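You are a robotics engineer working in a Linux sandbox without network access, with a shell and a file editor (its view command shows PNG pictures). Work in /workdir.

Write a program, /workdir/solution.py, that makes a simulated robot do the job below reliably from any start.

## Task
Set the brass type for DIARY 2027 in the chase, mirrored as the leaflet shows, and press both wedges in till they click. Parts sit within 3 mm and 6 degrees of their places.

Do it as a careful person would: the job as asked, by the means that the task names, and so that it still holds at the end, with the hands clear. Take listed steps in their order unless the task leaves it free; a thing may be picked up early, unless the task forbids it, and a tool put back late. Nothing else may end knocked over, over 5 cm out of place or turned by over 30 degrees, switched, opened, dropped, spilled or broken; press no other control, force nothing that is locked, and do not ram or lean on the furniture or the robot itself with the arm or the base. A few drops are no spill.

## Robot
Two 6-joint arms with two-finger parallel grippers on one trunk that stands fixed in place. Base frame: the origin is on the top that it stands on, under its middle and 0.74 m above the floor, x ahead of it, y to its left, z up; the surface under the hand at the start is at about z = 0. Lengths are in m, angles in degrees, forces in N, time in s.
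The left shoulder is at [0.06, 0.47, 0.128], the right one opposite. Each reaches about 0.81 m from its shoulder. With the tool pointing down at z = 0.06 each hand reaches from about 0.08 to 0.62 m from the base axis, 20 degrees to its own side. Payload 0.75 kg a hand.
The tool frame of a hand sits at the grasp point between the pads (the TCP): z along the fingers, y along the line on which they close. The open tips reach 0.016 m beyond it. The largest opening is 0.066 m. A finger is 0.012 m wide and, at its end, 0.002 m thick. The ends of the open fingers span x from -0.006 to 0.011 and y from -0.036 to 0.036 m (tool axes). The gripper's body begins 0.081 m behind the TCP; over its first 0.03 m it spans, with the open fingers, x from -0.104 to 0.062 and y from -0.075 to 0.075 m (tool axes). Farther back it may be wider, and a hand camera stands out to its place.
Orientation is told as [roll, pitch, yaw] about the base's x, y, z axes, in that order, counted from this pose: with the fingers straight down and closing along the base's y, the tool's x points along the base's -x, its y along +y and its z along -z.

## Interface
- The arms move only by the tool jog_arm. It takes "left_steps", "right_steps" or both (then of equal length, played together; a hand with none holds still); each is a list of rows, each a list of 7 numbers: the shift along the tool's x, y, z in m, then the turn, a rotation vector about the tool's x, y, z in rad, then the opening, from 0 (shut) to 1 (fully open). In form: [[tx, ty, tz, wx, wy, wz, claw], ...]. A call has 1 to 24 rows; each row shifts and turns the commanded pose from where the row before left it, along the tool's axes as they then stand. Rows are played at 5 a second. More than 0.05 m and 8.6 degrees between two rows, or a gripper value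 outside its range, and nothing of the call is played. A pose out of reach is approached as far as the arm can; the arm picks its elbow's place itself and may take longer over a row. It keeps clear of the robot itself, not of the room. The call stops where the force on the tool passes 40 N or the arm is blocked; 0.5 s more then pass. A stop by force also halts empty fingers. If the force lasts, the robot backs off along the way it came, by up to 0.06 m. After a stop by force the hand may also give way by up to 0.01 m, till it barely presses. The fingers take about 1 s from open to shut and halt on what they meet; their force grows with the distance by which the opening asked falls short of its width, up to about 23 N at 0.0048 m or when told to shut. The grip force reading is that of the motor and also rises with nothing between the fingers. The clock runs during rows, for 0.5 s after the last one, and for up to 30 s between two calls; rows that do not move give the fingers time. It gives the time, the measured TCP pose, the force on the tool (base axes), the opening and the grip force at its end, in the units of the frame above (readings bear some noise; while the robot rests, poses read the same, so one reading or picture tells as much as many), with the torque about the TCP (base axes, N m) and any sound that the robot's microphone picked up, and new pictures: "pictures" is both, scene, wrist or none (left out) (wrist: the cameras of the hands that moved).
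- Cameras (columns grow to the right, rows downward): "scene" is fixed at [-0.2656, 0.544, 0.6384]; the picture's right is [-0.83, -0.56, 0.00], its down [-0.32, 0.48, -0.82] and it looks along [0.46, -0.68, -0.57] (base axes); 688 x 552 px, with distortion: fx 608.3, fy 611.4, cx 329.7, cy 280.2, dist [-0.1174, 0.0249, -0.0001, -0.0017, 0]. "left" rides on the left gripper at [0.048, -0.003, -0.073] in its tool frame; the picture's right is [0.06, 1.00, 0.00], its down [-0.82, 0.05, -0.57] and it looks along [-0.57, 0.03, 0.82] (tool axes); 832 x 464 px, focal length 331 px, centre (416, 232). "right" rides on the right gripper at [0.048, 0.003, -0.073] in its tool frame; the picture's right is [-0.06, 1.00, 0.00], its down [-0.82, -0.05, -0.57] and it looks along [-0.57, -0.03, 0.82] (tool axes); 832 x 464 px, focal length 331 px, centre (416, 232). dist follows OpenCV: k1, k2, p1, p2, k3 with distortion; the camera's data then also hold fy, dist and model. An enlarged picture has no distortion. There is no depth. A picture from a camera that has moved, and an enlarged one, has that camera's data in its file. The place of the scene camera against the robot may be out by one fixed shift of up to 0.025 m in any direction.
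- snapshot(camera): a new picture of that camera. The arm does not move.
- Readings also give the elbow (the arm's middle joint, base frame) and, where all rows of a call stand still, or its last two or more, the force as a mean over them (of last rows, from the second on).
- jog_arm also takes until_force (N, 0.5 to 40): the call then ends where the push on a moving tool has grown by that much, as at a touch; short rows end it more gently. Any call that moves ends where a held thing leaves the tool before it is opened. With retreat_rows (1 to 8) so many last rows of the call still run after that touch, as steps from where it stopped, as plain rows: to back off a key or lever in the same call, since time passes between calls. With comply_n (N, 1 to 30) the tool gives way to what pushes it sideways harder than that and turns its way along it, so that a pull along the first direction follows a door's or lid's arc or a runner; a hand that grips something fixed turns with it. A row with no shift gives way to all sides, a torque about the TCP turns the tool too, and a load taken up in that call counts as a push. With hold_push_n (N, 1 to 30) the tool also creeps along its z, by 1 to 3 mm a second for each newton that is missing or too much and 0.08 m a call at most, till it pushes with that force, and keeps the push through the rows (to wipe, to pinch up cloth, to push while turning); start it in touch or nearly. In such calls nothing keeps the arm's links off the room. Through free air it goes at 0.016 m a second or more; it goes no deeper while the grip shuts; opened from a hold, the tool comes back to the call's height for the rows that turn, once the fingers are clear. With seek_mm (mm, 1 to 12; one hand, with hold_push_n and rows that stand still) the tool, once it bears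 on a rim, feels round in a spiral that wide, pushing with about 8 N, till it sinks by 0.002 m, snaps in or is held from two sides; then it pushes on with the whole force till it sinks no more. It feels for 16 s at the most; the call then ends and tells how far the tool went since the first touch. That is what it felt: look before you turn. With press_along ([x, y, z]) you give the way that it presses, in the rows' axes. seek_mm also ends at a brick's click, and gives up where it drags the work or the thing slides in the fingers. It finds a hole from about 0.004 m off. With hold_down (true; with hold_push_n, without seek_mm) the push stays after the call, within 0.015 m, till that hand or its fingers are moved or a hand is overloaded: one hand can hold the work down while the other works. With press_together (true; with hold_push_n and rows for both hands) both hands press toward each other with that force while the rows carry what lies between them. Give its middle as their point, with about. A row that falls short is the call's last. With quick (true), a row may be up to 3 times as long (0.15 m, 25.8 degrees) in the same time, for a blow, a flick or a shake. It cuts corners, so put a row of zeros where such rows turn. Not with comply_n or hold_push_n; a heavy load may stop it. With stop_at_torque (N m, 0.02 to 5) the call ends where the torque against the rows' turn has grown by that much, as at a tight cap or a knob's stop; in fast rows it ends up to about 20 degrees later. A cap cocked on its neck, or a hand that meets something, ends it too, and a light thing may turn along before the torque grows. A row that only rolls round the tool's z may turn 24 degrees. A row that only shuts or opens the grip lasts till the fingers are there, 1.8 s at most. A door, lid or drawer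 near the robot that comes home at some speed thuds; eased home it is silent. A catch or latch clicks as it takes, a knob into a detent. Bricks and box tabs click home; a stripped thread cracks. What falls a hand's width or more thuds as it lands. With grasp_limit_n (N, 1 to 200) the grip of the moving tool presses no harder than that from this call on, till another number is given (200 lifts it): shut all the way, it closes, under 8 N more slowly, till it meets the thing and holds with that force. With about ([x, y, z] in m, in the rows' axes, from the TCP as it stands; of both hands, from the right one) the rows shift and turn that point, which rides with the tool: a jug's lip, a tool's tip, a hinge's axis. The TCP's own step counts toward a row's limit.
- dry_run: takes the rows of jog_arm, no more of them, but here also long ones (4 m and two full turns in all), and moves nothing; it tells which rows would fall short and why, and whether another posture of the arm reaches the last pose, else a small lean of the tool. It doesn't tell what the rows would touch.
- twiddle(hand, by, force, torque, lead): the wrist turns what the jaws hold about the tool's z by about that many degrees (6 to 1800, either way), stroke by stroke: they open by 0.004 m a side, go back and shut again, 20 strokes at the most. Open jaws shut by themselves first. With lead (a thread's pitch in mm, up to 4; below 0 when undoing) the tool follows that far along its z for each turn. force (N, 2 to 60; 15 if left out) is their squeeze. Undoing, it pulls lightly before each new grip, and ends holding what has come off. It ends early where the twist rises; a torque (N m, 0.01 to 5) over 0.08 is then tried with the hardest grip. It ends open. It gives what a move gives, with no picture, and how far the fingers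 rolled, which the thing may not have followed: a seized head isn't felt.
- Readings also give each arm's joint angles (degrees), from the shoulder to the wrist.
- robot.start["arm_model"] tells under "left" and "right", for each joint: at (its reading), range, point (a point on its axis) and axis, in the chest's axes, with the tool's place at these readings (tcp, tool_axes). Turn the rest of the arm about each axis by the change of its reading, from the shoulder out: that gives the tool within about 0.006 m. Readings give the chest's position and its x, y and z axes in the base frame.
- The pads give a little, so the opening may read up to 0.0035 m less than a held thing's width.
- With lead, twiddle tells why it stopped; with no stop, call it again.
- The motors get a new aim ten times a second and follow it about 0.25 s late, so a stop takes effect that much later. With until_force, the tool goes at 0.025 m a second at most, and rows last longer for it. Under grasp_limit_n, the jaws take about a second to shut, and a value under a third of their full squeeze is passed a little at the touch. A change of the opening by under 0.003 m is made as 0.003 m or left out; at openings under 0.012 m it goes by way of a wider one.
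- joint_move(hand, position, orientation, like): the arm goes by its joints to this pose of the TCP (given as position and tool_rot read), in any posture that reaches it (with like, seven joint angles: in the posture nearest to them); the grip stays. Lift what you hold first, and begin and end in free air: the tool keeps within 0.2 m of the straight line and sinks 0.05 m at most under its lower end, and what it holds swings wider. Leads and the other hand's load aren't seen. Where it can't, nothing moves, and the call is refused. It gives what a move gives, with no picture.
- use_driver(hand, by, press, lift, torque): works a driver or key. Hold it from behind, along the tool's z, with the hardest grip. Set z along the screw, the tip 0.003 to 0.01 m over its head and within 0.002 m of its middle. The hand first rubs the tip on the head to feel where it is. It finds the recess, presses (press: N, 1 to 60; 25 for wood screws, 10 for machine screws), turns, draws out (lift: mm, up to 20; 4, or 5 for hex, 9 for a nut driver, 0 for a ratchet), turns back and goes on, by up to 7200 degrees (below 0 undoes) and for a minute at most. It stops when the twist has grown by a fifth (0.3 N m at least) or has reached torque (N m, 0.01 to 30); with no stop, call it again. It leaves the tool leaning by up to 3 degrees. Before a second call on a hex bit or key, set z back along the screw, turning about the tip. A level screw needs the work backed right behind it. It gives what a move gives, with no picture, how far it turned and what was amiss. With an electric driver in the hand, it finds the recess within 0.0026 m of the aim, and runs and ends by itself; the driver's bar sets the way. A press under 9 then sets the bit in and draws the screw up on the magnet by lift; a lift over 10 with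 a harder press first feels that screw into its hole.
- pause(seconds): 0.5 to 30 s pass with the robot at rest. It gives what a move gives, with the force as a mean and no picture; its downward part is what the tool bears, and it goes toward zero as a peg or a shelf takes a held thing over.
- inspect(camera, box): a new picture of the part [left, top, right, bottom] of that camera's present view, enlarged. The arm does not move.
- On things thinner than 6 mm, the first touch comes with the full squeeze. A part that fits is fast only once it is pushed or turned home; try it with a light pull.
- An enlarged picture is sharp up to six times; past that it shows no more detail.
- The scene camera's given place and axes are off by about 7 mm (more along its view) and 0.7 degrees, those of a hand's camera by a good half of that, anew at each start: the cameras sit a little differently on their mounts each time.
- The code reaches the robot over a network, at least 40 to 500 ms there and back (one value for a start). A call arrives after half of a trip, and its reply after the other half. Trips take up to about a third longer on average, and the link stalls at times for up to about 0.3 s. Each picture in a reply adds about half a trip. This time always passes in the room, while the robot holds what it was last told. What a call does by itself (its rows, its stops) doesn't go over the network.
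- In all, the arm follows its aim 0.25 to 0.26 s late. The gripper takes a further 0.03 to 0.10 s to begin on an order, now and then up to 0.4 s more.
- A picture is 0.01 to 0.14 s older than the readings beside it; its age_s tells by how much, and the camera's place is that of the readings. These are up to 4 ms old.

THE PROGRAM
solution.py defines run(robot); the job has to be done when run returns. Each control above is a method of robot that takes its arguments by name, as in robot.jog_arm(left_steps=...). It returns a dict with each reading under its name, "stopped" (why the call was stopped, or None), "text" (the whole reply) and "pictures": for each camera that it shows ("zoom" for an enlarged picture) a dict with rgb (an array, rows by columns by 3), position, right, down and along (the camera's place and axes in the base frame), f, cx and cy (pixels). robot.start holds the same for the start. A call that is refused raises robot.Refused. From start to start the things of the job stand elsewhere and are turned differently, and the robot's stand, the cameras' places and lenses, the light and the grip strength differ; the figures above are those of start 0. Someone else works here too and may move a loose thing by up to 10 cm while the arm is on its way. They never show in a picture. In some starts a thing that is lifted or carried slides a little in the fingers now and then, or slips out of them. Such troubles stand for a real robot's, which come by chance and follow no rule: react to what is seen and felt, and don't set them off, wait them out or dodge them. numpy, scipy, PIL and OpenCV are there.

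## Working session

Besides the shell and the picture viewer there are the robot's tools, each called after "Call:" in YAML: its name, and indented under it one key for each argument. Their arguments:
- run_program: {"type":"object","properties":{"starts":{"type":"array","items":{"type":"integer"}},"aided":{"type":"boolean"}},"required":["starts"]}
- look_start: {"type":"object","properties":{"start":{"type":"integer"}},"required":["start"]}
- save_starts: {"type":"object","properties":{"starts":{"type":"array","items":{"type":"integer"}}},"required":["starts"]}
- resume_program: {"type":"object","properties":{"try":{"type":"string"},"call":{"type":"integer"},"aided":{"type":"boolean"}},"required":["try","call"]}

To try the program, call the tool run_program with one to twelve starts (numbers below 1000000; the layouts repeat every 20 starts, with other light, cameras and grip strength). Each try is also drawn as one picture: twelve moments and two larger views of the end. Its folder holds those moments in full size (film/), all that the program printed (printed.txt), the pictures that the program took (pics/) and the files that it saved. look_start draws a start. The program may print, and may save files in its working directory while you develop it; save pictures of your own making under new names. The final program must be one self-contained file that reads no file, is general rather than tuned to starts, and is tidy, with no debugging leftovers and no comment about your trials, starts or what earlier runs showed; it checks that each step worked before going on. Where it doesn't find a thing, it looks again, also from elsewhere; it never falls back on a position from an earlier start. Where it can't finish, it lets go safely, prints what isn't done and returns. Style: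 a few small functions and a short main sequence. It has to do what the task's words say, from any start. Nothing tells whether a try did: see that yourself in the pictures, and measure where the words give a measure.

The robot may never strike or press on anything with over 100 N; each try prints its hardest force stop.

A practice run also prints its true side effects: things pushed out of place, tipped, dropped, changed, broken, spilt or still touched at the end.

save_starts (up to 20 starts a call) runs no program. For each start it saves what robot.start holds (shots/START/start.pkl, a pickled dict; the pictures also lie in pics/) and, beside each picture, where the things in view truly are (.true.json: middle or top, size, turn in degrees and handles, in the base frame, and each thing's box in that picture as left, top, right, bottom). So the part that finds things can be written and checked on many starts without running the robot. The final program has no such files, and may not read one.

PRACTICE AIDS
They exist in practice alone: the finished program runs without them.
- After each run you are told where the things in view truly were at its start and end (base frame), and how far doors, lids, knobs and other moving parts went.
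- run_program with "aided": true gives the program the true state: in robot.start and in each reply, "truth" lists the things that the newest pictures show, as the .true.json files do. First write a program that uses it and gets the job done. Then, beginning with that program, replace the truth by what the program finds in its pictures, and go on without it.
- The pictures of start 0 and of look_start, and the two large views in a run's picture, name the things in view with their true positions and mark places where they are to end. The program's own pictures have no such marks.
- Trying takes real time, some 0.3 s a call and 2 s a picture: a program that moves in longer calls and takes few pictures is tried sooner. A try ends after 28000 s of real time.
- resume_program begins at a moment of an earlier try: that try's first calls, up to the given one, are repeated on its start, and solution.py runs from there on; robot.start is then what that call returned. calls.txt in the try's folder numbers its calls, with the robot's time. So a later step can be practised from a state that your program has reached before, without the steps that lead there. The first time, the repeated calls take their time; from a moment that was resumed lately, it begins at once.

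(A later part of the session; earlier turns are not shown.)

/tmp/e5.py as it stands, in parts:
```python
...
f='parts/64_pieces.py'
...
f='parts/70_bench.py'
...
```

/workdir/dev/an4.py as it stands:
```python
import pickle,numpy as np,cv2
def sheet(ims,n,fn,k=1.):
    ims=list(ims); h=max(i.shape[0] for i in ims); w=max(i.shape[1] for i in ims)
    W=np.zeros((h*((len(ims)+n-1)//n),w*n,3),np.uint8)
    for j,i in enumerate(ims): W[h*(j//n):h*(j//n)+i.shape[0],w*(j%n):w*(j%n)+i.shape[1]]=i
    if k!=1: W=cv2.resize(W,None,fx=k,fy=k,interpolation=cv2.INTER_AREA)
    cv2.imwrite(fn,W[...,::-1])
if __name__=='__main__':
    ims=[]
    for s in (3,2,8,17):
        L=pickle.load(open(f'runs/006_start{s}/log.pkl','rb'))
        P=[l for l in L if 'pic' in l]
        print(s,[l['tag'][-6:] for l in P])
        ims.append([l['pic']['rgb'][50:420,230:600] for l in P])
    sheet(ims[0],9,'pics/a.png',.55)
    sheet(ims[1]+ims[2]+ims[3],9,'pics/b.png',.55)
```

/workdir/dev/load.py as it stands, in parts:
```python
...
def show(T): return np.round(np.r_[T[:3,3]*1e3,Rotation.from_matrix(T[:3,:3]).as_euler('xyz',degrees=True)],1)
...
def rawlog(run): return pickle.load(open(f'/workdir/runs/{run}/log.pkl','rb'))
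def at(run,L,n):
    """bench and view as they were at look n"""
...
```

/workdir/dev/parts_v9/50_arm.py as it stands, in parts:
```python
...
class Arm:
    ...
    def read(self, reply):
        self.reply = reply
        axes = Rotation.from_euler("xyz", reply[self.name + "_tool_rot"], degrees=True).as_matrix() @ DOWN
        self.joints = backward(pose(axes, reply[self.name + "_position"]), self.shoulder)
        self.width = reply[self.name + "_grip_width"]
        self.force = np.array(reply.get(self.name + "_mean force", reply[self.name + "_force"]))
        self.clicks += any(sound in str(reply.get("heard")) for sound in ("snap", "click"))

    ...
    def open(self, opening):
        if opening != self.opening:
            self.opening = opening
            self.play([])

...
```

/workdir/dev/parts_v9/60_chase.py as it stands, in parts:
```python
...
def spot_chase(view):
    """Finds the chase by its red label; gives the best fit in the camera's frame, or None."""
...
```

Call:
run_program:
  starts: [108,112,113,114,115,116,117,118,119,122,127,130]

```text
start 108: the program ran to its end; ended at 1581 s after 565 calls; force stops 0; side effects: none; picture: runs/029_start108/film.png
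truly, at the start (base frame, m): type chase middle [0.168, 0.085, 0.01], turned 26.0 degrees; type letter d middle [0.44, 0.005, 0.012], turned -128.0 degrees; type letter i middle [0.427, 0.204, 0.006], turned 13.0 degrees; type letter a middle [0.351, 0.225, 0.02], turned -9.0 degrees; type letter r middle [0.338, 0.488, 0.012], turned 67.0 degrees; type letter y middle [0.565, 0.289, 0.012], turned 120.0 degrees; type figure two middle [0.463, -0.046, 0.012], turned -15.0 degrees; type figure nought middle [0.228, -0.184, 0.02], turned -98.0 degrees; type figure two middle [0.308, 0.0, 0.012], turned -63.0 degrees; type figure seven middle [0.425, -0.213, 0.012], turned 138.0 degrees; blank quad middle [0.275, -0.218, 0.018], turned -54.0 degrees; locking wedge middle [0.156, 0.224, 0.007], turned -40.0 degrees; locking wedge middle [0.305, 0.145, 0.007], turned -145.0 degrees; type figure six middle [0.226, -0.139, 0.02], turned -74.0 degrees; figure galley middle [0.281, -0.19, 0.007], turned -74.0 degrees; type letter e middle [0.353, 0.283, 0.02], turned -89.0 degrees
truly, at the end (base frame, m): type chase middle [0.16, 0.145, 0.01], turned 20.0 degrees; type letter d middle [0.44, 0.005, 0.012], turned -128.0 degrees; type letter i middle [0.427, 0.204, 0.006], turned 13.0 degrees; type letter a middle [0.351, 0.225, 0.02], turned -9.0 degrees; type letter r middle [0.338, 0.488, 0.012], turned 67.0 degrees; type letter y middle [0.565, 0.289, 0.012], turned 120.0 degrees; type figure two middle [0.463, -0.046, 0.012], turned -15.0 degrees; type figure nought middle [0.228, -0.184, 0.02], turned -98.0 degrees; type figure two middle [0.308, 0.0, 0.012], turned -63.0 degrees; type figure seven middle [0.425, -0.213, 0.012], turned 138.0 degrees; blank quad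 middle [0.275, -0.218, 0.018], turned -54.0 degrees; locking wedge middle [0.156, 0.224, 0.007], turned -40.0 degrees; locking wedge middle [0.305, 0.145, 0.007], turned -145.0 degrees; type letter p middle [0.287, 0.391, 0.02], turned -87.0 degrees; letter galley middle [0.325, 0.31, 0.007], turned -90.0 degrees; type letter e middle [0.353, 0.283, 0.02], turned -89.0 degrees
Trouble: the right arm's views of the chase do not agree
Trouble: the right arm's views of the chase do not agree
Trouble: the right arm's views of the chase do not agree
Trouble: the right arm's views of the chase do not agree
Trouble: the right arm's views of the chase do not agree
Trouble: the right arm's views of the chase do not agree
Trouble: the right arm's views of the chase do not agree
Not done: find the chase, look round the table, set the D, set the I, set the A, set the R, set the Y, set the 2, set the 0, set the 2, set the 7, set the quad, set the upper wedge, press the upper wedge, set the lower wedge, press the lower wedge
placed 0 clicks [0, 0]

start 112: the program ran to its end; ended at 1160 s after 569 calls; force stops 0; side effects: none; picture: runs/029_start112/film.png
truly, at the start (base frame, m): type chase middle [0.369, -0.009, 0.01], turned 9.0 degrees; type letter d middle [0.223, 0.273, 0.012], turned -168.0 degrees; type letter i middle [0.347, 0.083, 0.012], turned 28.0 degrees; type letter a middle [0.187, 0.149, 0.012], turned -26.0 degrees; type letter r middle [0.431, 0.105, 0.012], turned -77.0 degrees; type letter y middle [0.5, 0.392, 0.012], turned -117.0 degrees; type figure two middle [0.465, -0.118, 0.012], turned 125.0 degrees; type figure nought middle [0.153, -0.052, 0.012], turned 76.0 degrees; type figure two middle [0.488, -0.279,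 0.012], turned 111.0 degrees; type figure seven middle [0.205, 0.009, 0.012], turned -3.0 degrees; blank quad middle [0.344, -0.421, 0.01], turned -35.0 degrees; locking wedge middle [0.25, -0.024, 0.007], turned -5.0 degrees; locking wedge middle [0.492, 0.144, 0.007], turned 170.0 degrees; type letter e middle [0.403, 0.233, 0.02], turned -89.0 degrees; type figure six middle [0.338, -0.162, 0.02], turned -82.0 degrees; letter galley middle [0.375, 0.26, 0.007], turned -90.0 degrees
truly, at the end (base frame, m): type chase middle [0.369, -0.009, 0.01], turned 9.0 degrees; type letter d middle [0.408, 0.021, 0.022], turned 9.0 degrees; type letter i middle [0.393, 0.018, 0.022], turned 9.0 degrees; type letter a middle [0.377, 0.016, 0.022], turned 9.0 degrees; type letter r middle [0.356, 0.012, 0.022], turned 9.0 degrees; type letter y middle [0.336, 0.009, 0.022], turned 9.0 degrees; type figure two middle [0.383, -0.03, 0.022], turned 9.0 degrees; type figure nought middle [0.4, -0.027, 0.022], turned -171.0 degrees; type figure two middle [0.417, -0.024, 0.022], turned 9.0 degrees; type figure seven middle [0.366, -0.033, 0.022], turned 9.0 degrees; blank quad middle [0.345, -0.036, 0.02], turned 9.0 degrees; locking wedge middle [0.318, 0.006, 0.023], turned -171.0 degrees; locking wedge middle [0.326, -0.039, 0.023], turned -171.0 degrees; type letter p middle [0.337, 0.341, 0.02], turned -87.0 degrees; letter galley middle [0.375, 0.26, 0.007], turned -90.0 degrees; type letter e middle [0.403, 0.233, 0.02], turned -89.0 degrees
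Trouble: the wedge does not lie as it did
placed 12 clicks [1, 1]

start 113: the program ran to its end; ended at 1093 s after 534 calls; force stops 0; side effects: none; picture: runs/029_start113/film.png
truly, at the start (base frame, m): type chase middle [0.184, -0.01, 0.01], turned 158.0 degrees; type letter d middle [0.094, 0.142, 0.012], turned 162.0 degrees; type letter i middle [0.183, 0.09, 0.012], turned 174.0 degrees; type letter a middle [0.372, -0.068, 0.012], turned 67.0 degrees; type letter r middle [0.435, 0.177, 0.012], turned -14.0 degrees; type letter y middle [0.29, 0.113, 0.02], turned -118.0 degrees; type figure two middle [0.313, -0.266, 0.02], turned 42.0 degrees; type figure nought middle [0.287, -0.376, 0.02], turned -145.0 degrees; type figure two middle [0.333, 0.009, 0.012], turned -92.0 degrees; type figure seven middle [0.477, -0.243, 0.012], turned 160.0 degrees; blank quad middle [0.194, -0.116, 0.01], turned -112.0 degrees; locking wedge middle [0.146, 0.178, 0.007], turned 22.0 degrees; locking wedge middle [0.065, -0.113, 0.007], turned 67.0 degrees; type letter e middle [0.353, 0.183, 0.02], turned -89.0 degrees; figure galley middle [0.325, -0.28, 0.007], turned -90.0 degrees; type figure six middle [0.287, -0.216, 0.02], turned -90.0 degrees
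truly, at the end (base frame, m): type chase middle [0.184, -0.01, 0.01], turned 158.0 degrees; type letter d middle [0.135, -0.015, 0.022], turned 158.0 degrees; type letter i middle [0.15, -0.021, 0.022], turned -22.0 degrees; type letter a middle [0.165, -0.027, 0.022], turned 158.0 degrees; type letter r middle [0.184, -0.035, 0.022], turned 158.0 degrees; type letter y middle [0.203, -0.043, 0.022], turned 158.0 degrees; type figure two middle [0.183, 0.015, 0.022], turned 158.0 degrees; type figure nought middle [0.167, 0.022, 0.022], turned 158.0 degrees; type figure two middle [0.15, 0.028, 0.022], turned 158.0 degrees; type figure seven middle [0.199, 0.008, 0.022], turned 158.0 degrees; blank quad middle [0.219, 0.001, 0.02], turned -22.0 degrees; locking wedge middle [0.237, -0.007, 0.023], turned 158.0 degrees; locking wedge middle [0.22, -0.049, 0.023], turned -23.0 degrees; type letter p middle [0.287, 0.291, 0.02], turned -87.0 degrees; figure galley middle [0.325, -0.28, 0.007], turned -90.0 degrees; type figure six middle [0.287, -0.216, 0.02], turned -90.0 degrees
Trouble: the 7 does not lie as it did
placed 12 clicks [0, 2]

start 114: the program ran to its end; ended at 1075 s after 475 calls; force stops 0; side effects: none; picture: runs/029_start114/film.png
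truly, at the start (base frame, m): type chase middle [0.294, -0.081, 0.01], turned 62.0 degrees; type letter d middle [0.187, 0.019, 0.012], turned -51.0 degrees; type letter i middle [0.394, 0.191, 0.02], turned -21.0 degrees; type letter a middle [0.323, 0.326, 0.012], turned -177.0 degrees; type letter r middle [0.307, 0.138, 0.02], turned -135.0 degrees; type letter y middle [0.505, -0.075, 0.012], turned 159.0 degrees; type figure two middle [0.18, -0.231, 0.012], turned 101.0 degrees; type figure nought middle [0.409, -0.126, 0.012], turned 132.0 degrees; type figure two middle [0.559, -0.295, 0.012], turned -60.0 degrees; type figure seven middle [0.352, -0.402, 0.02], turned -30.0 degrees; blank quad middle [0.239, -0.438, 0.01], turned 11.0 degrees; locking wedge middle [0.463, 0.164, 0.007], turned -130.0 degrees; locking wedge middle [0.166, -0.091, 0.007], turned -64.0 degrees; type letter e middle [0.37, 0.135, 0.02], turned -93.0 degrees; letter galley middle [0.344, 0.164, 0.007], turned -94.0 degrees; figure galley middle [0.375, -0.33, 0.007], turned -90.0 degrees
truly, at the end (base frame, m): type chase middle [0.294, -0.08, 0.01], turned 62.0 degrees; type letter d middle [0.294, -0.031, 0.022], turned 62.0 degrees; type letter i middle [0.287, -0.045, 0.022], turned 62.0 degrees; type letter a middle [0.279, -0.059, 0.022], turned 62.0 degrees; type letter r middle [0.269, -0.078, 0.022], turned 62.0 degrees; type letter y middle [0.26, -0.096, 0.022], turned 62.0 degrees; type figure two middle [0.336, -0.051, 0.022], turned 62.0 degrees; type figure nought middle [0.327, -0.066, 0.022], turned -118.0 degrees; type figure two middle [0.32, -0.082, 0.022], turned 62.0 degrees; type figure seven middle [0.311, -0.097, 0.022], turned 62.0 degrees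; blank quad middle [0.302, -0.116, 0.02], turned 62.0 degrees; locking wedge middle [0.252, -0.112, 0.023], turned 63.0 degrees; locking wedge middle [0.292, -0.133, 0.023], turned 62.0 degrees; figure galley middle [0.375, -0.33, 0.007], turned -90.0 degrees; type figure six middle [0.337, -0.266, 0.02], turned -90.0 degrees; type letter p middle [0.313, 0.248, 0.02], turned -92.0 degrees
placed 12 clicks [0, 2]

start 115: the program ran to its end; ended at 1042 s after 502 calls; force stops 0; side effects: none; picture: runs/029_start115/film.png
truly, at the start (base frame, m): type chase middle [0.172, -0.026, 0.01], turned -49.0 degrees; type letter d middle [0.316, 0.198, 0.02], turned -44.0 degrees; type letter i middle [0.361, 0.324, 0.02], turned 122.0 degrees; type letter a middle [0.387, -0.054, 0.012], turned 148.0 degrees; type letter r middle [0.208, 0.09, 0.012], turned -91.0 degrees; type letter y middle [0.303, 0.046, 0.012], turned -18.0 degrees; type figure two middle [0.138, -0.221, 0.012], turned 30.0 degrees; type figure nought middle [0.379, -0.372, 0.02], turned -89.0 degrees; type figure two middle [0.386, -0.119, 0.012], turned 110.0 degrees; type figure seven middle [0.294, -0.046, 0.012], turned -92.0 degrees; blank quad middle [0.335, -0.36, 0.018], turned -17.0 degrees; locking wedge middle [0.431, -0.158, 0.007], turned 83.0 degrees; locking wedge middle [0.513, -0.324, 0.007], turned 160.0 degrees; figure galley middle [0.325, -0.28, 0.007], turned -90.0 degrees; type figure six middle [0.287, -0.216, 0.02], turned -90.0 degrees; letter galley middle [0.361, 0.23, 0.007], turned -85.0 degrees
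truly, at the end (base frame, m): type chase middle [0.172, -0.026, 0.01], turned -49.0 degrees; type letter d middle [0.218, -0.044, 0.022], turned -49.0 degrees; type letter i middle [0.208, -0.032, 0.022], turned 131.0 degrees; type letter a middle [0.197, -0.02, 0.022], turned -49.0 degrees; type letter r middle [0.183, -0.004, 0.022], turned -49.0 degrees; type letter y middle [0.17, 0.012, 0.022], turned -49.0 degrees; type figure two middle [0.162, -0.049, 0.022], turned -49.0 degrees; type figure nought middle [0.173, -0.062, 0.022], turned -49.0 degrees; type figure two middle [0.185, -0.076, 0.022], turned -49.0 degrees; type figure seven middle [0.15, -0.036, 0.022], turned -48.0 degrees; blank quad middle [0.136, -0.02, 0.02], turned -48.0 degrees; locking wedge middle [0.158, 0.025, 0.023], turned -50.0 degrees; locking wedge middle [0.124, -0.005, 0.023], turned -48.0 degrees; figure galley middle [0.325, -0.28, 0.007], turned -90.0 degrees; type figure six middle [0.287, -0.216, 0.02], turned -90.0 degrees; letter galley middle [0.361, 0.23, 0.007], turned -85.0 degrees
placed 12 clicks [1, 1]

start 116: the program ran to its end; ended at 1163 s after 551 calls; force stops 0; side effects: none; picture: runs/029_start116/film.png
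truly, at the start (base frame, m): type chase middle [0.21, 0.115, 0.01], turned -162.0 degrees; type letter d middle [0.336, 0.173, 0.012], turned 83.0 degrees; type letter i middle [0.512, 0.354, 0.012], turned 3.0 degrees; type letter a middle [0.322, 0.433, 0.02], turned 102.0 degrees; type letter r middle [0.425, 0.147, 0.012], turned -168.0 degrees; type letter y middle [0.337, 0.052, 0.012], turned -163.0 degrees; type figure two middle [0.218, -0.237, 0.012], turned -49.0 degrees; type figure nought middle [0.38, 0.092, 0.012], turned 179.0 degrees; type figure two middle [0.24, -0.068, 0.012], turned 37.0 degrees; type figure seven middle [0.573, -0.223, 0.012], turned -129.0 degrees; blank quad middle [0.406, -0.027, 0.018], turned -99.0 degrees; locking wedge middle [0.501, 0.157, 0.007], turned -169.0 degrees; locking wedge middle [0.414, 0.031, 0.007], turned -76.0 degrees; type figure six middle [0.337, -0.066, 0.02], turned -90.0 degrees; figure galley middle [0.375, -0.13, 0.007], turned -90.0 degrees; type letter e middle [0.399, 0.359, 0.02], turned -96.0 degrees
truly, at the end (base frame, m): type chase middle [0.21, 0.115, 0.01], turned -162.0 degrees; type letter d middle [0.175, 0.08, 0.022], turned -162.0 degrees; type letter i middle [0.19, 0.085, 0.022], turned -162.0 degrees; type letter a middle [0.206, 0.09, 0.022], turned -162.0 degrees; type letter r middle [0.226, 0.096, 0.022], turned -162.0 degrees; type letter y middle [0.245, 0.102, 0.022], turned -162.0 degrees; type figure two middle [0.159, 0.123, 0.022], turned -162.0 degrees; type figure nought middle [0.176, 0.128, 0.022], turned 18.0 degrees; type figure two middle [0.192, 0.134, 0.022], turned -162.0 degrees; type figure seven middle [0.21, 0.139, 0.022], turned -162.0 degrees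; blank quad middle [0.229, 0.146, 0.02], turned 19.0 degrees; locking wedge middle [0.248, 0.152, 0.023], turned 19.0 degrees; locking wedge middle [0.262, 0.108, 0.023], turned 18.0 degrees; type letter p middle [0.347, 0.475, 0.02], turned -94.0 degrees; letter galley middle [0.375, 0.39, 0.007], turned -97.0 degrees; type letter e middle [0.399, 0.359, 0.02], turned -96.0 degrees
Trouble: the wedge does not lie as it did
placed 12 clicks [2, 0]

start 117: the program ran to its end; ended at 1143 s after 538 calls; force stops 0; side effects: none; picture: runs/029_start117/film.png
truly, at the start (base frame, m): type chase middle [0.241, -0.034, 0.01], turned -93.0 degrees; type letter d middle [0.131, 0.099, 0.012], turned -19.0 degrees; type letter i middle [0.458, 0.287, 0.012], turned 85.0 degrees; type letter a middle [0.451, 0.181, 0.012], turned 45.0 degrees; type letter r middle [0.326, -0.044, 0.012], turned -157.0 degrees; type letter y middle [0.506, 0.228, 0.012], turned 108.0 degrees; type figure two middle [0.408, -0.1, 0.012], turned 120.0 degrees; type figure nought middle [0.123, -0.149, 0.012], turned -102.0 degrees; type figure two middle [0.217, -0.212, 0.012], turned 41.0 degrees; type figure seven middle [0.493, -0.324, 0.012], turned -4.0 degrees; blank quad middle [0.24, -0.324, 0.015], turned -84.0 degrees; locking wedge middle [0.088, -0.006, 0.007], turned 83.0 degrees; locking wedge middle [0.384, -0.039, 0.007], turned -42.0 degrees; type figure six middle [0.287, -0.216, 0.02], turned -90.0 degrees; figure galley middle [0.325, -0.28, 0.007], turned -90.0 degrees; type letter e middle [0.353, 0.183, 0.02], turned -89.0 degrees
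truly, at the end (base frame, m): type chase middle [0.241, -0.034, 0.01], turned -93.0 degrees; type letter d middle [0.263, -0.08, 0.022], turned -93.0 degrees; type letter i middle [0.263, -0.064, 0.022], turned -93.0 degrees; type letter a middle [0.264, -0.048, 0.022], turned -93.0 degrees; type letter r middle [0.265, -0.027, 0.022], turned -93.0 degrees; type letter y middle [0.266, -0.006, 0.022], turned -93.0 degrees; type figure two middle [0.218, -0.044, 0.022], turned -93.0 degrees; type figure nought middle [0.217, -0.061, 0.022], turned -93.0 degrees; type figure two middle [0.216, -0.079, 0.022], turned -93.0 degrees; type figure seven middle [0.219, -0.026, 0.022], turned -93.0 degrees; blank quad middle [0.22, -0.005, 0.02], turned -93.0 degrees; locking wedge middle [0.221, 0.014, 0.023], turned 88.0 degrees; locking wedge middle [0.267, 0.012, 0.023], turned 87.0 degrees; type letter p middle [0.287, 0.291, 0.02], turned -87.0 degrees; figure galley middle [0.325, -0.28, 0.007], turned -90.0 degrees; type figure six middle [0.287, -0.216, 0.02], turned -90.0 degrees
Trouble: the quad's width shows that it lies the other way round
placed 12 clicks [2, 0]

start 118: the program ran to its end; ended at 1123 s after 519 calls; force stops 0; side effects: none; picture: runs/029_start118/film.png
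truly, at the start (base frame, m): type chase middle [0.255, 0.013, 0.01], turned 90.0 degrees; type letter d middle [0.405, 0.383, 0.012], turned 177.0 degrees; type letter i middle [0.469, 0.228, 0.012], turned -121.0 degrees; type letter a middle [0.423, 0.166, 0.012], turned 148.0 degrees; type letter r middle [0.21, 0.266, 0.02], turned 101.0 degrees; type letter y middle [0.339, 0.111, 0.012], turned 60.0 degrees; type figure two middle [0.44, 0.046, 0.012], turned -74.0 degrees; type figure nought middle [0.207, -0.316, 0.012], turned -114.0 degrees; type figure two middle [0.36, 0.031, 0.012], turned 174.0 degrees; type figure seven middle [0.289, -0.154, 0.016], turned 60.0 degrees; blank quad middle [0.375, -0.228, 0.018], turned 154.0 degrees; locking wedge middle [0.531, 0.332, 0.007], turned 89.0 degrees; locking wedge middle [0.233, -0.138, 0.007], turned 95.0 degrees; type letter e middle [0.312, 0.257, 0.02], turned -95.0 degrees; type figure six middle [0.342, -0.188, 0.02], turned -86.0 degrees; letter galley middle [0.287, 0.286, 0.007], turned -96.0 degrees
truly, at the end (base frame, m): type chase middle [0.255, 0.014, 0.01], turned 90.0 degrees; type letter d middle [0.232, 0.058, 0.022], turned 90.0 degrees; type letter i middle [0.232, 0.042, 0.022], turned -90.0 degrees; type letter a middle [0.232, 0.026, 0.022], turned 90.0 degrees; type letter r middle [0.232, 0.005, 0.022], turned 90.0 degrees; type letter y middle [0.232, -0.016, 0.022], turned 90.0 degrees; type figure two middle [0.278, 0.025, 0.022], turned 90.0 degrees; type figure nought middle [0.278, 0.042, 0.022], turned 90.0 degrees; type figure two middle [0.278, 0.06, 0.022], turned 90.0 degrees; type figure seven middle [0.278, 0.007, 0.022], turned 90.0 degrees; blank quad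 middle [0.278, -0.014, 0.02], turned -91.0 degrees; locking wedge middle [0.278, -0.034, 0.023], turned 91.0 degrees; locking wedge middle [0.232, -0.034, 0.023], turned -90.0 degrees; type letter p middle [0.257, 0.371, 0.02], turned -93.0 degrees; letter galley middle [0.287, 0.286, 0.007], turned -96.0 degrees; type letter e middle [0.312, 0.257, 0.02], turned -95.0 degrees
Trouble: the right arm did not get there: stopped in row 13 (right hand): the held thing left the tool; the commanded pose is now the measured one
placed 12 clicks [0, 2]

start 119: the program ran to its end; ended at 1154 s after 538 calls; force stops 0; side effects: none; picture: runs/029_start119/film.png
truly, at the start (base frame, m): type chase middle [0.26, 0.039, 0.01], turned -91.0 degrees; type letter d middle [0.254, 0.144, 0.012], turned -34.0 degrees; type letter i middle [0.192, 0.171, 0.012], turned -23.0 degrees; type letter a middle [0.175, 0.339, 0.012], turned 88.0 degrees; type letter r middle [0.182, 0.267, 0.012], turned 32.0 degrees; type letter y middle [0.437, 0.16, 0.012], turned 36.0 degrees; type figure two middle [0.14, -0.273, 0.012], turned -102.0 degrees; type figure nought middle [0.16, -0.023, 0.012], turned -15.0 degrees; type figure two middle [0.204, -0.247, 0.02], turned -154.0 degrees; type figure seven middle [0.355, 0.103, 0.012], turned -92.0 degrees; blank quad middle [0.435, -0.153, 0.01], turned 21.0 degrees; locking wedge middle [0.411, -0.095, 0.007], turned 117.0 degrees; locking wedge middle [0.366, 0.01, 0.007], turned -169.0 degrees; type figure six middle [0.239, -0.166, 0.02], turned -106.0 degrees; type letter e middle [0.353, 0.283, 0.02], turned -89.0 degrees; letter galley middle [0.325, 0.31, 0.007], turned -90.0 degrees
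truly, at the end (base frame, m): type chase middle [0.26, 0.038, 0.01], turned -91.0 degrees; type letter d middle [0.282, -0.006, 0.022], turned -91.0 degrees; type letter i middle [0.283, 0.01, 0.022], turned -91.0 degrees; type letter a middle [0.283, 0.026, 0.022], turned -91.0 degrees; type letter r middle [0.284, 0.046, 0.022], turned -91.0 degrees; type letter y middle [0.284, 0.067, 0.022], turned -91.0 degrees; type figure two middle [0.236, -0.007, 0.022], turned -91.0 degrees; type figure nought middle [0.236, 0.01, 0.022], turned -91.0 degrees; type figure two middle [0.237, 0.028, 0.022], turned -91.0 degrees; type figure seven middle [0.238, 0.045, 0.022], turned -91.0 degrees; blank quad middle [0.238, 0.066, 0.02], turned 89.0 degrees; locking wedge middle [0.284, 0.085, 0.023], turned 88.0 degrees; locking wedge middle [0.238, 0.086, 0.023], turned 88.0 degrees; type letter p middle [0.287, 0.391, 0.02], turned -87.0 degrees; letter galley middle [0.325, 0.31, 0.007], turned -90.0 degrees; type letter e middle [0.353, 0.283, 0.02], turned -89.0 degrees
Trouble: the right arm did not get there: stopped in row 7 (right hand): the held thing left the tool; the commanded pose is now the measured one
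placed 12 clicks [2, 0]

start 122: the program ran to its end; ended at 1317 s after 717 calls; force stops 0; side effects: none; picture: runs/029_start122/film.png
truly, at the start (base frame, m): type chase middle [0.254, 0.128, 0.01], turned -88.0 degrees; type letter d middle [0.216, 0.51, 0.012], turned -43.0 degrees; type letter i middle [0.361, 0.447, 0.02], turned -121.0 degrees; type letter a middle [0.378, 0.518, 0.012], turned -41.0 degrees; type letter r middle [0.551, 0.4, 0.012], turned -152.0 degrees; type letter y middle [0.363, 0.398, 0.02], turned 83.0 degrees; type figure two middle [0.452, 0.027, 0.012], turned 149.0 degrees; type figure nought middle [0.241, 0.0, 0.016], turned 42.0 degrees; type figure two middle [0.449, -0.031, 0.012], turned 129.0 degrees; type figure seven middle [0.16, -0.083, 0.012], turned -152.0 degrees; blank quad middle [0.327, -0.032, 0.018], turned -172.0 degrees; locking wedge middle [0.42, 0.086, 0.007], turned -145.0 degrees; locking wedge middle [0.36, 0.112, 0.007], turned -13.0 degrees; type letter e middle [0.341, 0.321, 0.02], turned -91.0 degrees; letter galley middle [0.314, 0.349, 0.007], turned -93.0 degrees; type letter p middle [0.28, 0.432, 0.02], turned -90.0 degrees
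truly, at the end (base frame, m): type chase middle [0.254, 0.127, 0.01], turned -88.0 degrees; type letter d middle [0.279, 0.084, 0.022], turned -88.0 degrees; type letter i middle [0.279, 0.1, 0.022], turned -88.0 degrees; type letter a middle [0.278, 0.116, 0.022], turned -88.0 degrees; type letter r middle [0.277, 0.137, 0.022], turned -88.0 degrees; type letter y middle [0.276, 0.158, 0.022], turned -88.0 degrees; type figure two middle [0.232, 0.116, 0.022], turned -88.0 degrees; type figure nought middle [0.233, 0.098, 0.022], turned -88.0 degrees; type figure two middle [0.233, 0.081, 0.022], turned -88.0 degrees; type figure seven middle [0.231, 0.133, 0.022], turned -88.0 degrees; blank quad middle [0.23, 0.154, 0.02], turned 92.0 degrees; locking wedge middle [0.23, 0.174, 0.023], turned 92.0 degrees; locking wedge middle [0.276, 0.175, 0.023], turned 92.0 degrees; type letter p middle [0.28, 0.432, 0.02], turned -90.0 degrees; letter galley middle [0.314, 0.349, 0.007], turned -93.0 degrees; type letter e middle [0.341, 0.321, 0.02], turned -91.0 degrees
Trouble: the 2 does not go into its slot
Trouble: the 0 does not lie as it did
placed 12 clicks [2, 0]

start 127: the program ran to its end; ended at 1215 s after 542 calls; force stops 0; side effects: none; picture: runs/029_start127/film.png
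truly, at the start (base frame, m): type chase middle [0.198, -0.096, 0.01], turned -94.0 degrees; type letter d middle [0.376, -0.001, 0.012], turned -173.0 degrees; type letter i middle [0.299, -0.002, 0.012], turned 74.0 degrees; type letter a middle [0.105, 0.013, 0.012], turned 27.0 degrees; type letter r middle [0.34, -0.143, 0.012], turned -139.0 degrees; type letter y middle [0.165, 0.114, 0.012], turned 21.0 degrees; type figure two middle [0.089, -0.156, 0.012], turned -53.0 degrees; type figure nought middle [0.234, -0.458, 0.012], turned -65.0 degrees; type figure two middle [0.043, -0.341, 0.012], turned 28.0 degrees; type figure seven middle [0.031, -0.193, 0.012], turned 174.0 degrees; blank quad middle [0.365, -0.508, 0.01], turned 21.0 degrees; locking wedge middle [0.394, 0.077, 0.007], turned -83.0 degrees; locking wedge middle [0.4, -0.122, 0.007], turned 40.0 degrees; type letter e middle [0.303, 0.133, 0.02], turned -89.0 degrees; letter galley middle [0.275, 0.16, 0.007], turned -90.0 degrees; leaflet middle [0.541, -0.011, 0.133], turned -93.0 degrees
truly, at the end (base frame, m): type chase middle [0.198, -0.096, 0.01], turned -95.0 degrees; type letter d middle [0.217, -0.141, 0.022], turned -95.0 degrees; type letter i middle [0.219, -0.125, 0.022], turned 85.0 degrees; type letter a middle [0.22, -0.11, 0.022], turned -95.0 degrees; type letter r middle [0.222, -0.089, 0.022], turned -95.0 degrees; type letter y middle [0.223, -0.068, 0.022], turned -95.0 degrees; type figure two middle [0.171, -0.14, 0.022], turned -95.0 degrees; type figure nought middle [0.173, -0.122, 0.022], turned 85.0 degrees; type figure two middle [0.174, -0.105, 0.022], turned -95.0 degrees; type figure seven middle [0.175, -0.087, 0.022], turned -95.0 degrees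; blank quad middle [0.177, -0.067, 0.02], turned 85.0 degrees; locking wedge middle [0.225, -0.05, 0.023], turned 85.0 degrees; locking wedge middle [0.179, -0.047, 0.023], turned 85.0 degrees; figure galley middle [0.294, -0.322, 0.007], turned -95.0 degrees; type figure six middle [0.261, -0.255, 0.02], turned -95.0 degrees; type letter p middle [0.237, 0.241, 0.02], turned -87.0 degrees
Trouble: the right arm did not get there: out of reach
placed 12 clicks [0, 2]

start 130: the program ran to its end; ended at 1018 s after 530 calls; force stops 0; side effects: none; picture: runs/029_start130/film.png
truly, at the start (base frame, m): type chase middle [0.21, -0.035, 0.01], turned -90.0 degrees; type letter d middle [0.036, 0.12, 0.012], turned 40.0 degrees; type letter i middle [0.397, 0.099, 0.012], turned -44.0 degrees; type letter a middle [0.242, 0.163, 0.02], turned 13.0 degrees; type letter r middle [0.418, 0.21, 0.012], turned 13.0 degrees; type letter y middle [0.088, 0.066, 0.012], turned -120.0 degrees; type figure two middle [0.272, -0.213, 0.02], turned -100.0 degrees; type figure nought middle [0.313, -0.13, 0.012], turned 115.0 degrees; type figure two middle [0.051, -0.197, 0.012], turned 128.0 degrees; type figure seven middle [0.072, -0.075, 0.012], turned 9.0 degrees; blank quad middle [0.317, -0.459, 0.01], turned 49.0 degrees; locking wedge middle [0.357, -0.014, 0.007], turned -63.0 degrees; locking wedge middle [0.082, -0.021, 0.007], turned -94.0 degrees; type figure six middle [0.244, -0.261, 0.02], turned -76.0 degrees; figure galley middle [0.297, -0.313, 0.007], turned -75.0 degrees; leaflet middle [0.546, -0.079, 0.133], turned -94.0 degrees
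truly, at the end (base frame, m): type chase middle [0.21, -0.036, 0.01], turned -90.0 degrees; type letter d middle [0.233, -0.08, 0.022], turned -90.0 degrees; type letter i middle [0.233, -0.064, 0.022], turned -90.0 degrees; type letter a middle [0.233, -0.048, 0.022], turned -90.0 degrees; type letter r middle [0.234, -0.027, 0.022], turned -90.0 degrees; type letter y middle [0.233, -0.007, 0.022], turned -90.0 degrees; type figure two middle [0.187, -0.082, 0.022], turned -90.0 degrees; type figure nought middle [0.187, -0.064, 0.022], turned -90.0 degrees; type figure two middle [0.187, -0.047, 0.022], turned -90.0 degrees; type figure seven middle [0.188, -0.029, 0.022], turned -90.0 degrees; blank quad middle [0.187, -0.009, 0.02], turned 90.0 degrees; locking wedge middle [0.188, 0.011, 0.023], turned 89.0 degrees; locking wedge middle [0.234, 0.011, 0.023], turned 90.0 degrees; figure galley middle [0.297, -0.313, 0.007], turned -76.0 degrees; type figure six middle [0.244, -0.261, 0.02], turned -76.0 degrees; letter galley middle [0.269, 0.225, 0.007], turned -88.0 degrees
Trouble: the D does not lie as it did
placed 12 clicks [2, 0]
```

```bash
cd /workdir && cat runs/029_start108/notes.txt | cut -c1-160 | head -20; python - <<'E'
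exec(open('/workdir/dev/load.py').read())
L=rawlog('029_start108'); print(len(L))
for n,l in enumerate(L[:62]):
    b,a,v=at('',L,n); f=spot_chase(v)
    print(n,l['h'][0],l['chain'][1][:9],round(l['time']),np.round(v.camera[:3,3],2),'off',np.round(np.degrees(l['offsets']),1),(round(f.score,2),round(f.seen),show(v.camera@f.pose)) if f else None)
E
```

```text
TROUBLE the right arm's views of the chase do not agree 102 240
   chase 23 0.09 174 [ 0.61 -1.89 -0.04  0.    0.02 -5.17]
TROUBLE the right arm's views of the chase do not agree 340 459
   chase 49 0.44 170 [-0.27  0.13  0.12  0.12  0.13  0.02]
TROUBLE the right arm's views of the chase do not agree 555 676
   chase 74 0.45 175 [-0.17  0.14  0.14  0.17  0.12  0.05]
TROUBLE the right arm's views of the chase do not agree 774 891
   chase 99 0.43 175 [-0.24 -0.35  0.13  0.1   0.07  0.04]
TROUBLE the right arm's views of the chase do not agree 989 1106
   chase 124 0.46 172 [ 0.25 -0.19  0.12  0.12  0.11  0.08]
TROUBLE the right arm's views of the chase do not agree 1211 1328
   chase 149 0.44 173 [ 0.17 -0.21 -0.15  0.08  0.08 -0.  ]
TROUBLE the right arm's views of the chase do not agree 1434 1570
175
0 l first_sig 14 [0.2  0.06 0.37] off [0. 0. 0. 0. 0. 0.] None
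1 l first_sig 16 [0.15 0.06 0.37] off [0. 0. 0. 0. 0. 0.] (np.float64(0.48), 192, array([172.6,  92.4,   1.9,   1.2,  -1.3,  26.4]))
2 l calibrate 29 [0.09 0.25 0.24] off [0. 0. 0. 0. 0. 0.] (np.float64(0.48), 183, array([173.7,  84.5,   5.7,   0.2,  -0.4,  26.3]))
3 l calibrate 48 [0.19 0.23 0.18] off [ 0.2 -0.4  0.7 -1.2 -1.   1.1] (np.float64(0.48), 163, array([166.1,  84.2,   0.6,  -0. ,  -0.3,  25.3]))
4 l calibrate 56 [0.04 0.14 0.23] off [ 0.  -0.4  0.7 -1.2 -1.1  0.8] (np.float64(0.49), 156, array([166.4,  83.4,  -0.4,   0. ,   0.1,  25.1]))
5 l calibrate 72 [0.18 0.07 0.29] off [ 0.  -0.3  0.7 -1.3 -1.1  1. ] (np.float64(0.44), 166, array([166. ,  83.3,   0.3,   0.1,  -2. ,  24.8]))
6 l calibrate 83 [0.18 0.17 0.22] off [ 0.  -0.3  0.7 -1.3 -1.1  1. ] (np.float64(0.5), 168, array([165. ,  83.7,   0.5,   0.3,   0.2,  25. ]))
7 l calibrate 89 [0.07 0.12 0.24] off [-0.  -0.2  0.6 -1.3 -1.1  0.8] (np.float64(0.51), 188, array([165.2,  83.1,   0. ,   0.3,   0.1,  25.2]))
8 r first_sig 111 [0.12 0.03 0.34] off [0. 0. 0. 0. 0. 0.] (np.float64(0.49), 183, array([164.9,  95. ,  -0.8,   1.6,  -0.2,  28.3]))
9 r calibrate 122 [ 0.13 -0.08  0.21] off [0. 0. 0. 0. 0. 0.] (np.float64(0.46), 188, array([163.9,  78.8,  -8.1,  -0.8,   0.6,  27.4]))
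10 r calibrate 137 [ 0.15 -0.05  0.17] off [ 0.3 -0.  -0.2 -1.2  1.3  2.3] (np.float64(0.42), 189, array([167. ,  81.4,  -0. ,   0.3,   0. ,  26.1]))
11 r calibrate 147 [0.2  0.01 0.24] off [ 0.   0.1 -0.3 -1.1  1.2  2.1] None
12 r calibrate 162 [ 0.11 -0.02  0.26] off [ 0.   0.1 -0.3 -1.1  1.2  2.1] None
13 r calibrate 167 [0.24 0.03 0.2 ] off [ 0.   0.1 -0.3 -1.1  1.2  2.1] None
14 r calibrate 180 [0.17 0.09 0.26] off [ 0.   0.1 -0.3 -1.1  1.2  2.1] (np.float64(0.41), 130, array([161.4, 143.1,  -1.5,   1.2,  -0.9,  20.8]))
15 r calibrate 189 [ 0.11 -0.03  0.25] off [ 0.   0.4 -0.7 -1.3  1.2  2.2] None
16 r calibrate 204 [ 0.1 -0.   0.2] off [ 0.   0.4 -0.7 -1.3  1.2  2.2] None
17 r calibrate 213 [0.13 0.08 0.26] off [ 0.   0.4 -0.7 -1.3  1.2  2.2] None
18 r calibrate 220 [ 0.21 -0.08  0.22] off [ 0.   0.4 -0.7 -1.3  1.2  2.2] None
19 r calibrate 224 [0.17 0.04 0.22] off [ 0.   0.4 -0.7 -1.3  1.2  2.2] None
20 r calibrate 232 [0.08 0.13 0.24] off [ 0.   0.4 -0.7 -1.3  1.2  2.2] None
21 r calibrate 236 [0.22 0.05 0.28] off [ 0.   0.4 -0.7 -1.3  1.2  2.2] None
22 r calibrate 240 [0.13 0.02 0.21] off [ 0.   0.4 -0.7 -1.3  1.2  2.2] None
23 r find_chas 244 [0.17 0.04 0.3 ] off [ 0.   0.4 -0.7 -1.3  1.2  2.2] None
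24 r first_sig 246 [0.13 0.03 0.34] off [ 0.   0.4 -0.7 -1.3  1.2  2.2] (np.float64(0.48), 175, array([163.1, 142.7,  -0.9,   0.1,   0.4,  20.9]))
25 l first_sig 264 [0.16 0.14 0.35] off [-0.  -0.2  0.6 -1.3 -1.1  0.8] (np.float64(0.5), 180, array([158. , 143.4,  -0.6,   0.9,   0.4,  19.9]))
26 l calibrate 276 [0.08 0.27 0.26] off [-0.  -0.2  0.6 -1.3 -1.1  0.8] (np.float64(0.47), 192, array([157.9, 143. ,  -0.3,   0.3,   0.2,  19.9]))
27 l calibrate 292 [0.12 0.29 0.18] off [ 0.  -0.3  0.6 -1.4 -1.1  1.2] (np.float64(0.44), 164, array([158.8, 142.5,   0.3,  -0.1,  -0.2,  19.7]))
28 l calibrate 300 [0.08 0.21 0.24] off [-0.  -0.3  0.6 -1.2 -1.   0.9] (np.float64(0.52), 163, array([158.4, 143.6,   0.3,   0.2,  -0.2,  19.8]))
29 l calibrate 317 [0.23 0.15 0.28] off [ 0.  -0.3  0.6 -1.3 -1.   1. ] (np.float64(0.41), 166, array([158.5, 143.7,   0. ,   0.7,  -0.5,  19.5]))
30 l calibrate 325 [0.07 0.19 0.21] off [ 0.  -0.3  0.7 -1.3 -1.   1.2] (np.float64(0.49), 168, array([157.9, 143.7,   0.3,   0.5,  -0.1,  19.7]))
31 l calibrate 332 [0.14 0.25 0.24] off [-0.  -0.4  0.7 -1.3 -1.   1.1] (np.float64(0.5), 180, array([157.8, 143.7,   0.1,   0.4,   0.1,  19.7]))
32 r first_sig 349 [0.16 0.03 0.33] off [ 0.   0.4 -0.7 -1.3  1.2  2.2] None
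33 r first_sig 351 [ 0.2  -0.05  0.37] off [ 0.   0.4 -0.7 -1.3  1.2  2.2] None
34 r first_sig 353 [ 0.15 -0.05  0.37] off [ 0.   0.4 -0.7 -1.3  1.2  2.2] (np.float64(0.5), 153, array([161.9, 143.8,  -0.8,   0.2,   0.2,  20.8]))
35 r calibrate 365 [0.12 0.   0.24] off [ 0.   0.4 -0.7 -1.3  1.2  2.2] None
36 r calibrate 379 [0.15 0.01 0.17] off [ 0.   0.4 -0.7 -1.3  1.2  2.2] None
37 r calibrate 386 [0.11 0.05 0.23] off [ 0.   0.4 -0.7 -1.3  1.2  2.2] None
38 r calibrate 402 [0.14 0.13 0.29] off [ 0.   0.4 -0.7 -1.3  1.2  2.2] (np.float64(0.47), 184, array([164.1, 143. ,  -1.6,  -0.3,  -0.7,  20.7]))
39 r calibrate 406 [0.16 0.09 0.22] off [ 0.  -0.1 -0.1 -1.2  0.9  2.7] None
40 r calibrate 418 [0.19 0.03 0.22] off [ 0.  -0.1 -0.1 -1.2  0.9  2.7] None
41 r calibrate 425 [0.07 0.13 0.28] off [ 0.  -0.1 -0.1 -1.2  0.9  2.7] (np.float64(0.56), 192, array([162.7, 142.6,   0.5,   0. ,  -0.1,  20.2]))
42 r calibrate 429 [0.22 0.13 0.22] off [ 0.  -0.1 -0.1 -1.1  0.9  3. ] (np.float64(0.38), 190, array([162.8, 143.1,   0.6,  -0.3,   0.2,  19.9]))
43 r calibrate 434 [0.18 0.1  0.25] off [ 0.   0.1 -0.4 -1.2  1.   2.8] (np.float64(0.42), 192, array([163.6, 143.5,  -0.1,   0.2,  -0.9,  19.8]))
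44 r calibrate 442 [0.08 0.05 0.26] off [ 0.   0.1 -0.4 -1.2  1.   2.8] None
45 r calibrate 446 [0.12 0.05 0.19] off [ 0.   0.1 -0.4 -1.2  1.   2.8] None
46 r calibrate 450 [0.23 0.03 0.21] off [ 0.   0.1 -0.4 -1.2  1.   2.8] None
47 r calibrate 453 [0.13 0.07 0.27] off [ 0.   0.1 -0.4 -1.2  1.   2.8] None
48 r calibrate 459 [0.19 0.06 0.2 ] off [ 0.   0.1 -0.4 -1.2  1.   2.8] None
49 r find_chas 462 [0.17 0.05 0.28] off [ 0.   0.1 -0.4 -1.2  1.   2.8] None
50 l first_sig 479 [0.16 0.14 0.35] off [ 0.  -0.4  0.7 -1.3 -1.1  1.1] (np.float64(0.48), 181, array([158. , 144. ,   0. ,   0.4,  -0.5,  19.6]))
51 l calibrate 491 [0.08 0.27 0.26] off [ 0.  -0.4  0.7 -1.3 -1.1  1.1] (np.float64(0.47), 192, array([158.5, 143.6,   0.3,   0.3,   0. ,  19.8]))
52 l calibrate 507 [0.12 0.29 0.18] off [ 0.  -0.4  0.7 -1.5 -1.2  1.5] (np.float64(0.44), 165, array([158.7, 142.9,   0.2,   0. ,  -0.4,  19.6]))
53 l calibrate 515 [0.09 0.21 0.24] off [-0.  -0.3  0.7 -1.3 -1.1  1.1] (np.float64(0.53), 163, array([157.8, 143.4,  -0.1,  -0. ,   0. ,  19.8]))
54 l calibrate 532 [0.23 0.15 0.28] off [-0.  -0.4  0.7 -1.3 -1.1  1. ] (np.float64(0.41), 165, array([157.6, 143.5,   0.1,   1.5,   0. ,  19.5]))
55 l calibrate 540 [0.07 0.19 0.21] off [ 0.  -0.3  0.6 -1.3 -1.1  1. ] (np.float64(0.49), 168, array([158. , 143.6,  -0. ,   0.3,   0. ,  19.8]))
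56 l calibrate 548 [0.14 0.25 0.24] off [-0.  -0.3  0.6 -1.3 -1.1  0.9] (np.float64(0.49), 178, array([158.3, 143.4,   0. ,   0.4,   0.2,  19.9]))
57 r first_sig 564 [0.16 0.03 0.33] off [ 0.   0.1 -0.4 -1.2  1.   2.8] None
58 r first_sig 566 [ 0.2  -0.05  0.37] off [ 0.   0.1 -0.4 -1.2  1.   2.8] None
59 r first_sig 568 [ 0.15 -0.05  0.37] off [ 0.   0.1 -0.4 -1.2  1.   2.8] (np.float64(0.48), 158, array([163. , 143.1,  -0.4,   0.3,   0.3,  20.2]))
60 r calibrate 580 [0.12 0.   0.24] off [ 0.   0.1 -0.4 -1.2  1.   2.8] None
61 r calibrate 594 [0.15 0.01 0.17] off [ 0.   0.1 -0.4 -1.2  1.   2.8] None
```

```bash
cd /workdir && ls && ls parts dev && wc -l parts/*.py && cat dev/build.py && cat dev/w.py
```

```text
dev
lay.py
parts
pics
runs
shots
solution.py
start0
dev:
an1.py
an10.py
an11.py
an12.py
an13.py
an2.py
an3.py
an4.py
an5.py
an6.py
an7.py
an8.py
an9.py
base0.py
base1.py
build.py
calib.pkl
chasefits.pkl
chasefits2.pkl
ed.py
glyphims.pkl
glyphs.pkl
kin0.py
lint.py
lo.py
load.py
logging.inc
ls.py
m.py
m2.py
mkglyphs.py
mkstate.py
p_back.py
p_drop.py
p_dry.py
p_dry2.py
p_exam.py
p_knock.py
p_mix.py
p_press.py
p_ramp.py
p_steer.py
p_survey.py
parts_v1
parts_v2
parts_v3
parts_v4
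parts_v5
parts_v6
parts_v7
parts_v8
parts_v9
plot.py
selfhits.pkl
state.inc
t1.py
t10.py
t11.py
t12.py
t13.py
t14.py
t15.py
t16.py
t17.py
t18.py
t19.py
t2.py
t20.py
t21.py
t22.py
t23.py
t24.py
t25.py
t26.py
t27.py
t28.py
t29.py
t3.py
t30.py
t31.py
t32.py
t33.py
t34.py
t35.py
t36.py
t37.py
t38.py
t39.py
t4.py
t40.py
t41.py
t42.py
t43.py
t44.py
t45.py
t46.py
t47.py
t48.py
t49.py
t5.py
t50.py
t51.py
t52.py
t53.py
t54.py
t55.py
t56.py
t57.py
t6.py
t7.py
t8.py
t9.py
v.py
vis0.py
w.py

parts:
00_head.py
10_geometry.py
15_faces.py
20_shapes.py
30_fit.py
40_kinematics.py
45_room.py
50_arm.py
60_chase.py
62_plan_view.py
64_pieces.py
70_bench.py
72_examine.py
80_plan.py
85_handle.py
87_fallen.py
90_main.py
   13 parts/00_head.py
   63 parts/10_geometry.py
   34 parts/15_faces.py
  110 parts/20_shapes.py
  131 parts/30_fit.py
   52 parts/40_kinematics.py
  112 parts/45_room.py
  195 parts/50_arm.py
   75 parts/60_chase.py
   60 parts/62_plan_view.py
  151 parts/64_pieces.py
  187 parts/70_bench.py
  142 parts/72_examine.py
  127 parts/80_plan.py
  301 parts/85_handle.py
  103 parts/87_fallen.py
  148 parts/90_main.py
 2004 total
import glob,re,sys
src=''.join(open(f).read() for f in sorted(glob.glob('/workdir/parts/*.py')))
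if not sys.argv[1:]: src=re.sub(r'(?m)^ *note\(.*\n','',src)
for extra in sys.argv[1:]: src+='\n\n'+open(extra).read()
open('/workdir/solution.py','w').write(src)
compile(src,'solution.py','exec'); print(len(src.splitlines()),'lines')
# usage: w.py cols scale run:n,n ...  (overlays held piece, chase and loose pieces as known after the look)
exec(open('/workdir/dev/load.py').read())
ims=[]
for spec in sys.argv[3:]:
    run,ns=spec.split(':'); L=rawlog(run)
    for n in map(int,ns.split(',')):
        b,a,v=at(run,L,n); l=L[n]
        nx=L[n+1] if 'pic' in L[n+1] else l
        im=v.rgb.copy(); ch=nx['chase']; boxes=[(inverse(v.camera)@ch@T,-SHAPES[m].half,SHAPES[m].half) for m,T in l['placed']]
        if l['held']:
            T=inverse(a.mount)@(nx['in_hand'] if nx['held'] else l['in_hand']); overlay(v,SHAPES[l['held']],T,im,(0,255,255),1); boxes.append((T,-SHAPES[l['held']].half,SHAPES[l['held']].half))
        for m,T in nx['loose']:
            if m!='brass': overlay(v,SHAPES[m],inverse(v.camera)@T,im,(255,0,255),1)
        overlay(v,SHAPES['chase'],inverse(v.camera)@ch,im,(0,255,0),1,boxes)
        cv2.putText(im,f"{run[-2:]} {n} {l['chain'][:2][-1]}",(5,24),0,.8,(255,255,255),2); ims.append(im)
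sheet(ims,int(sys.argv[1]),'pics/a.png',float(sys.argv[2]))
```

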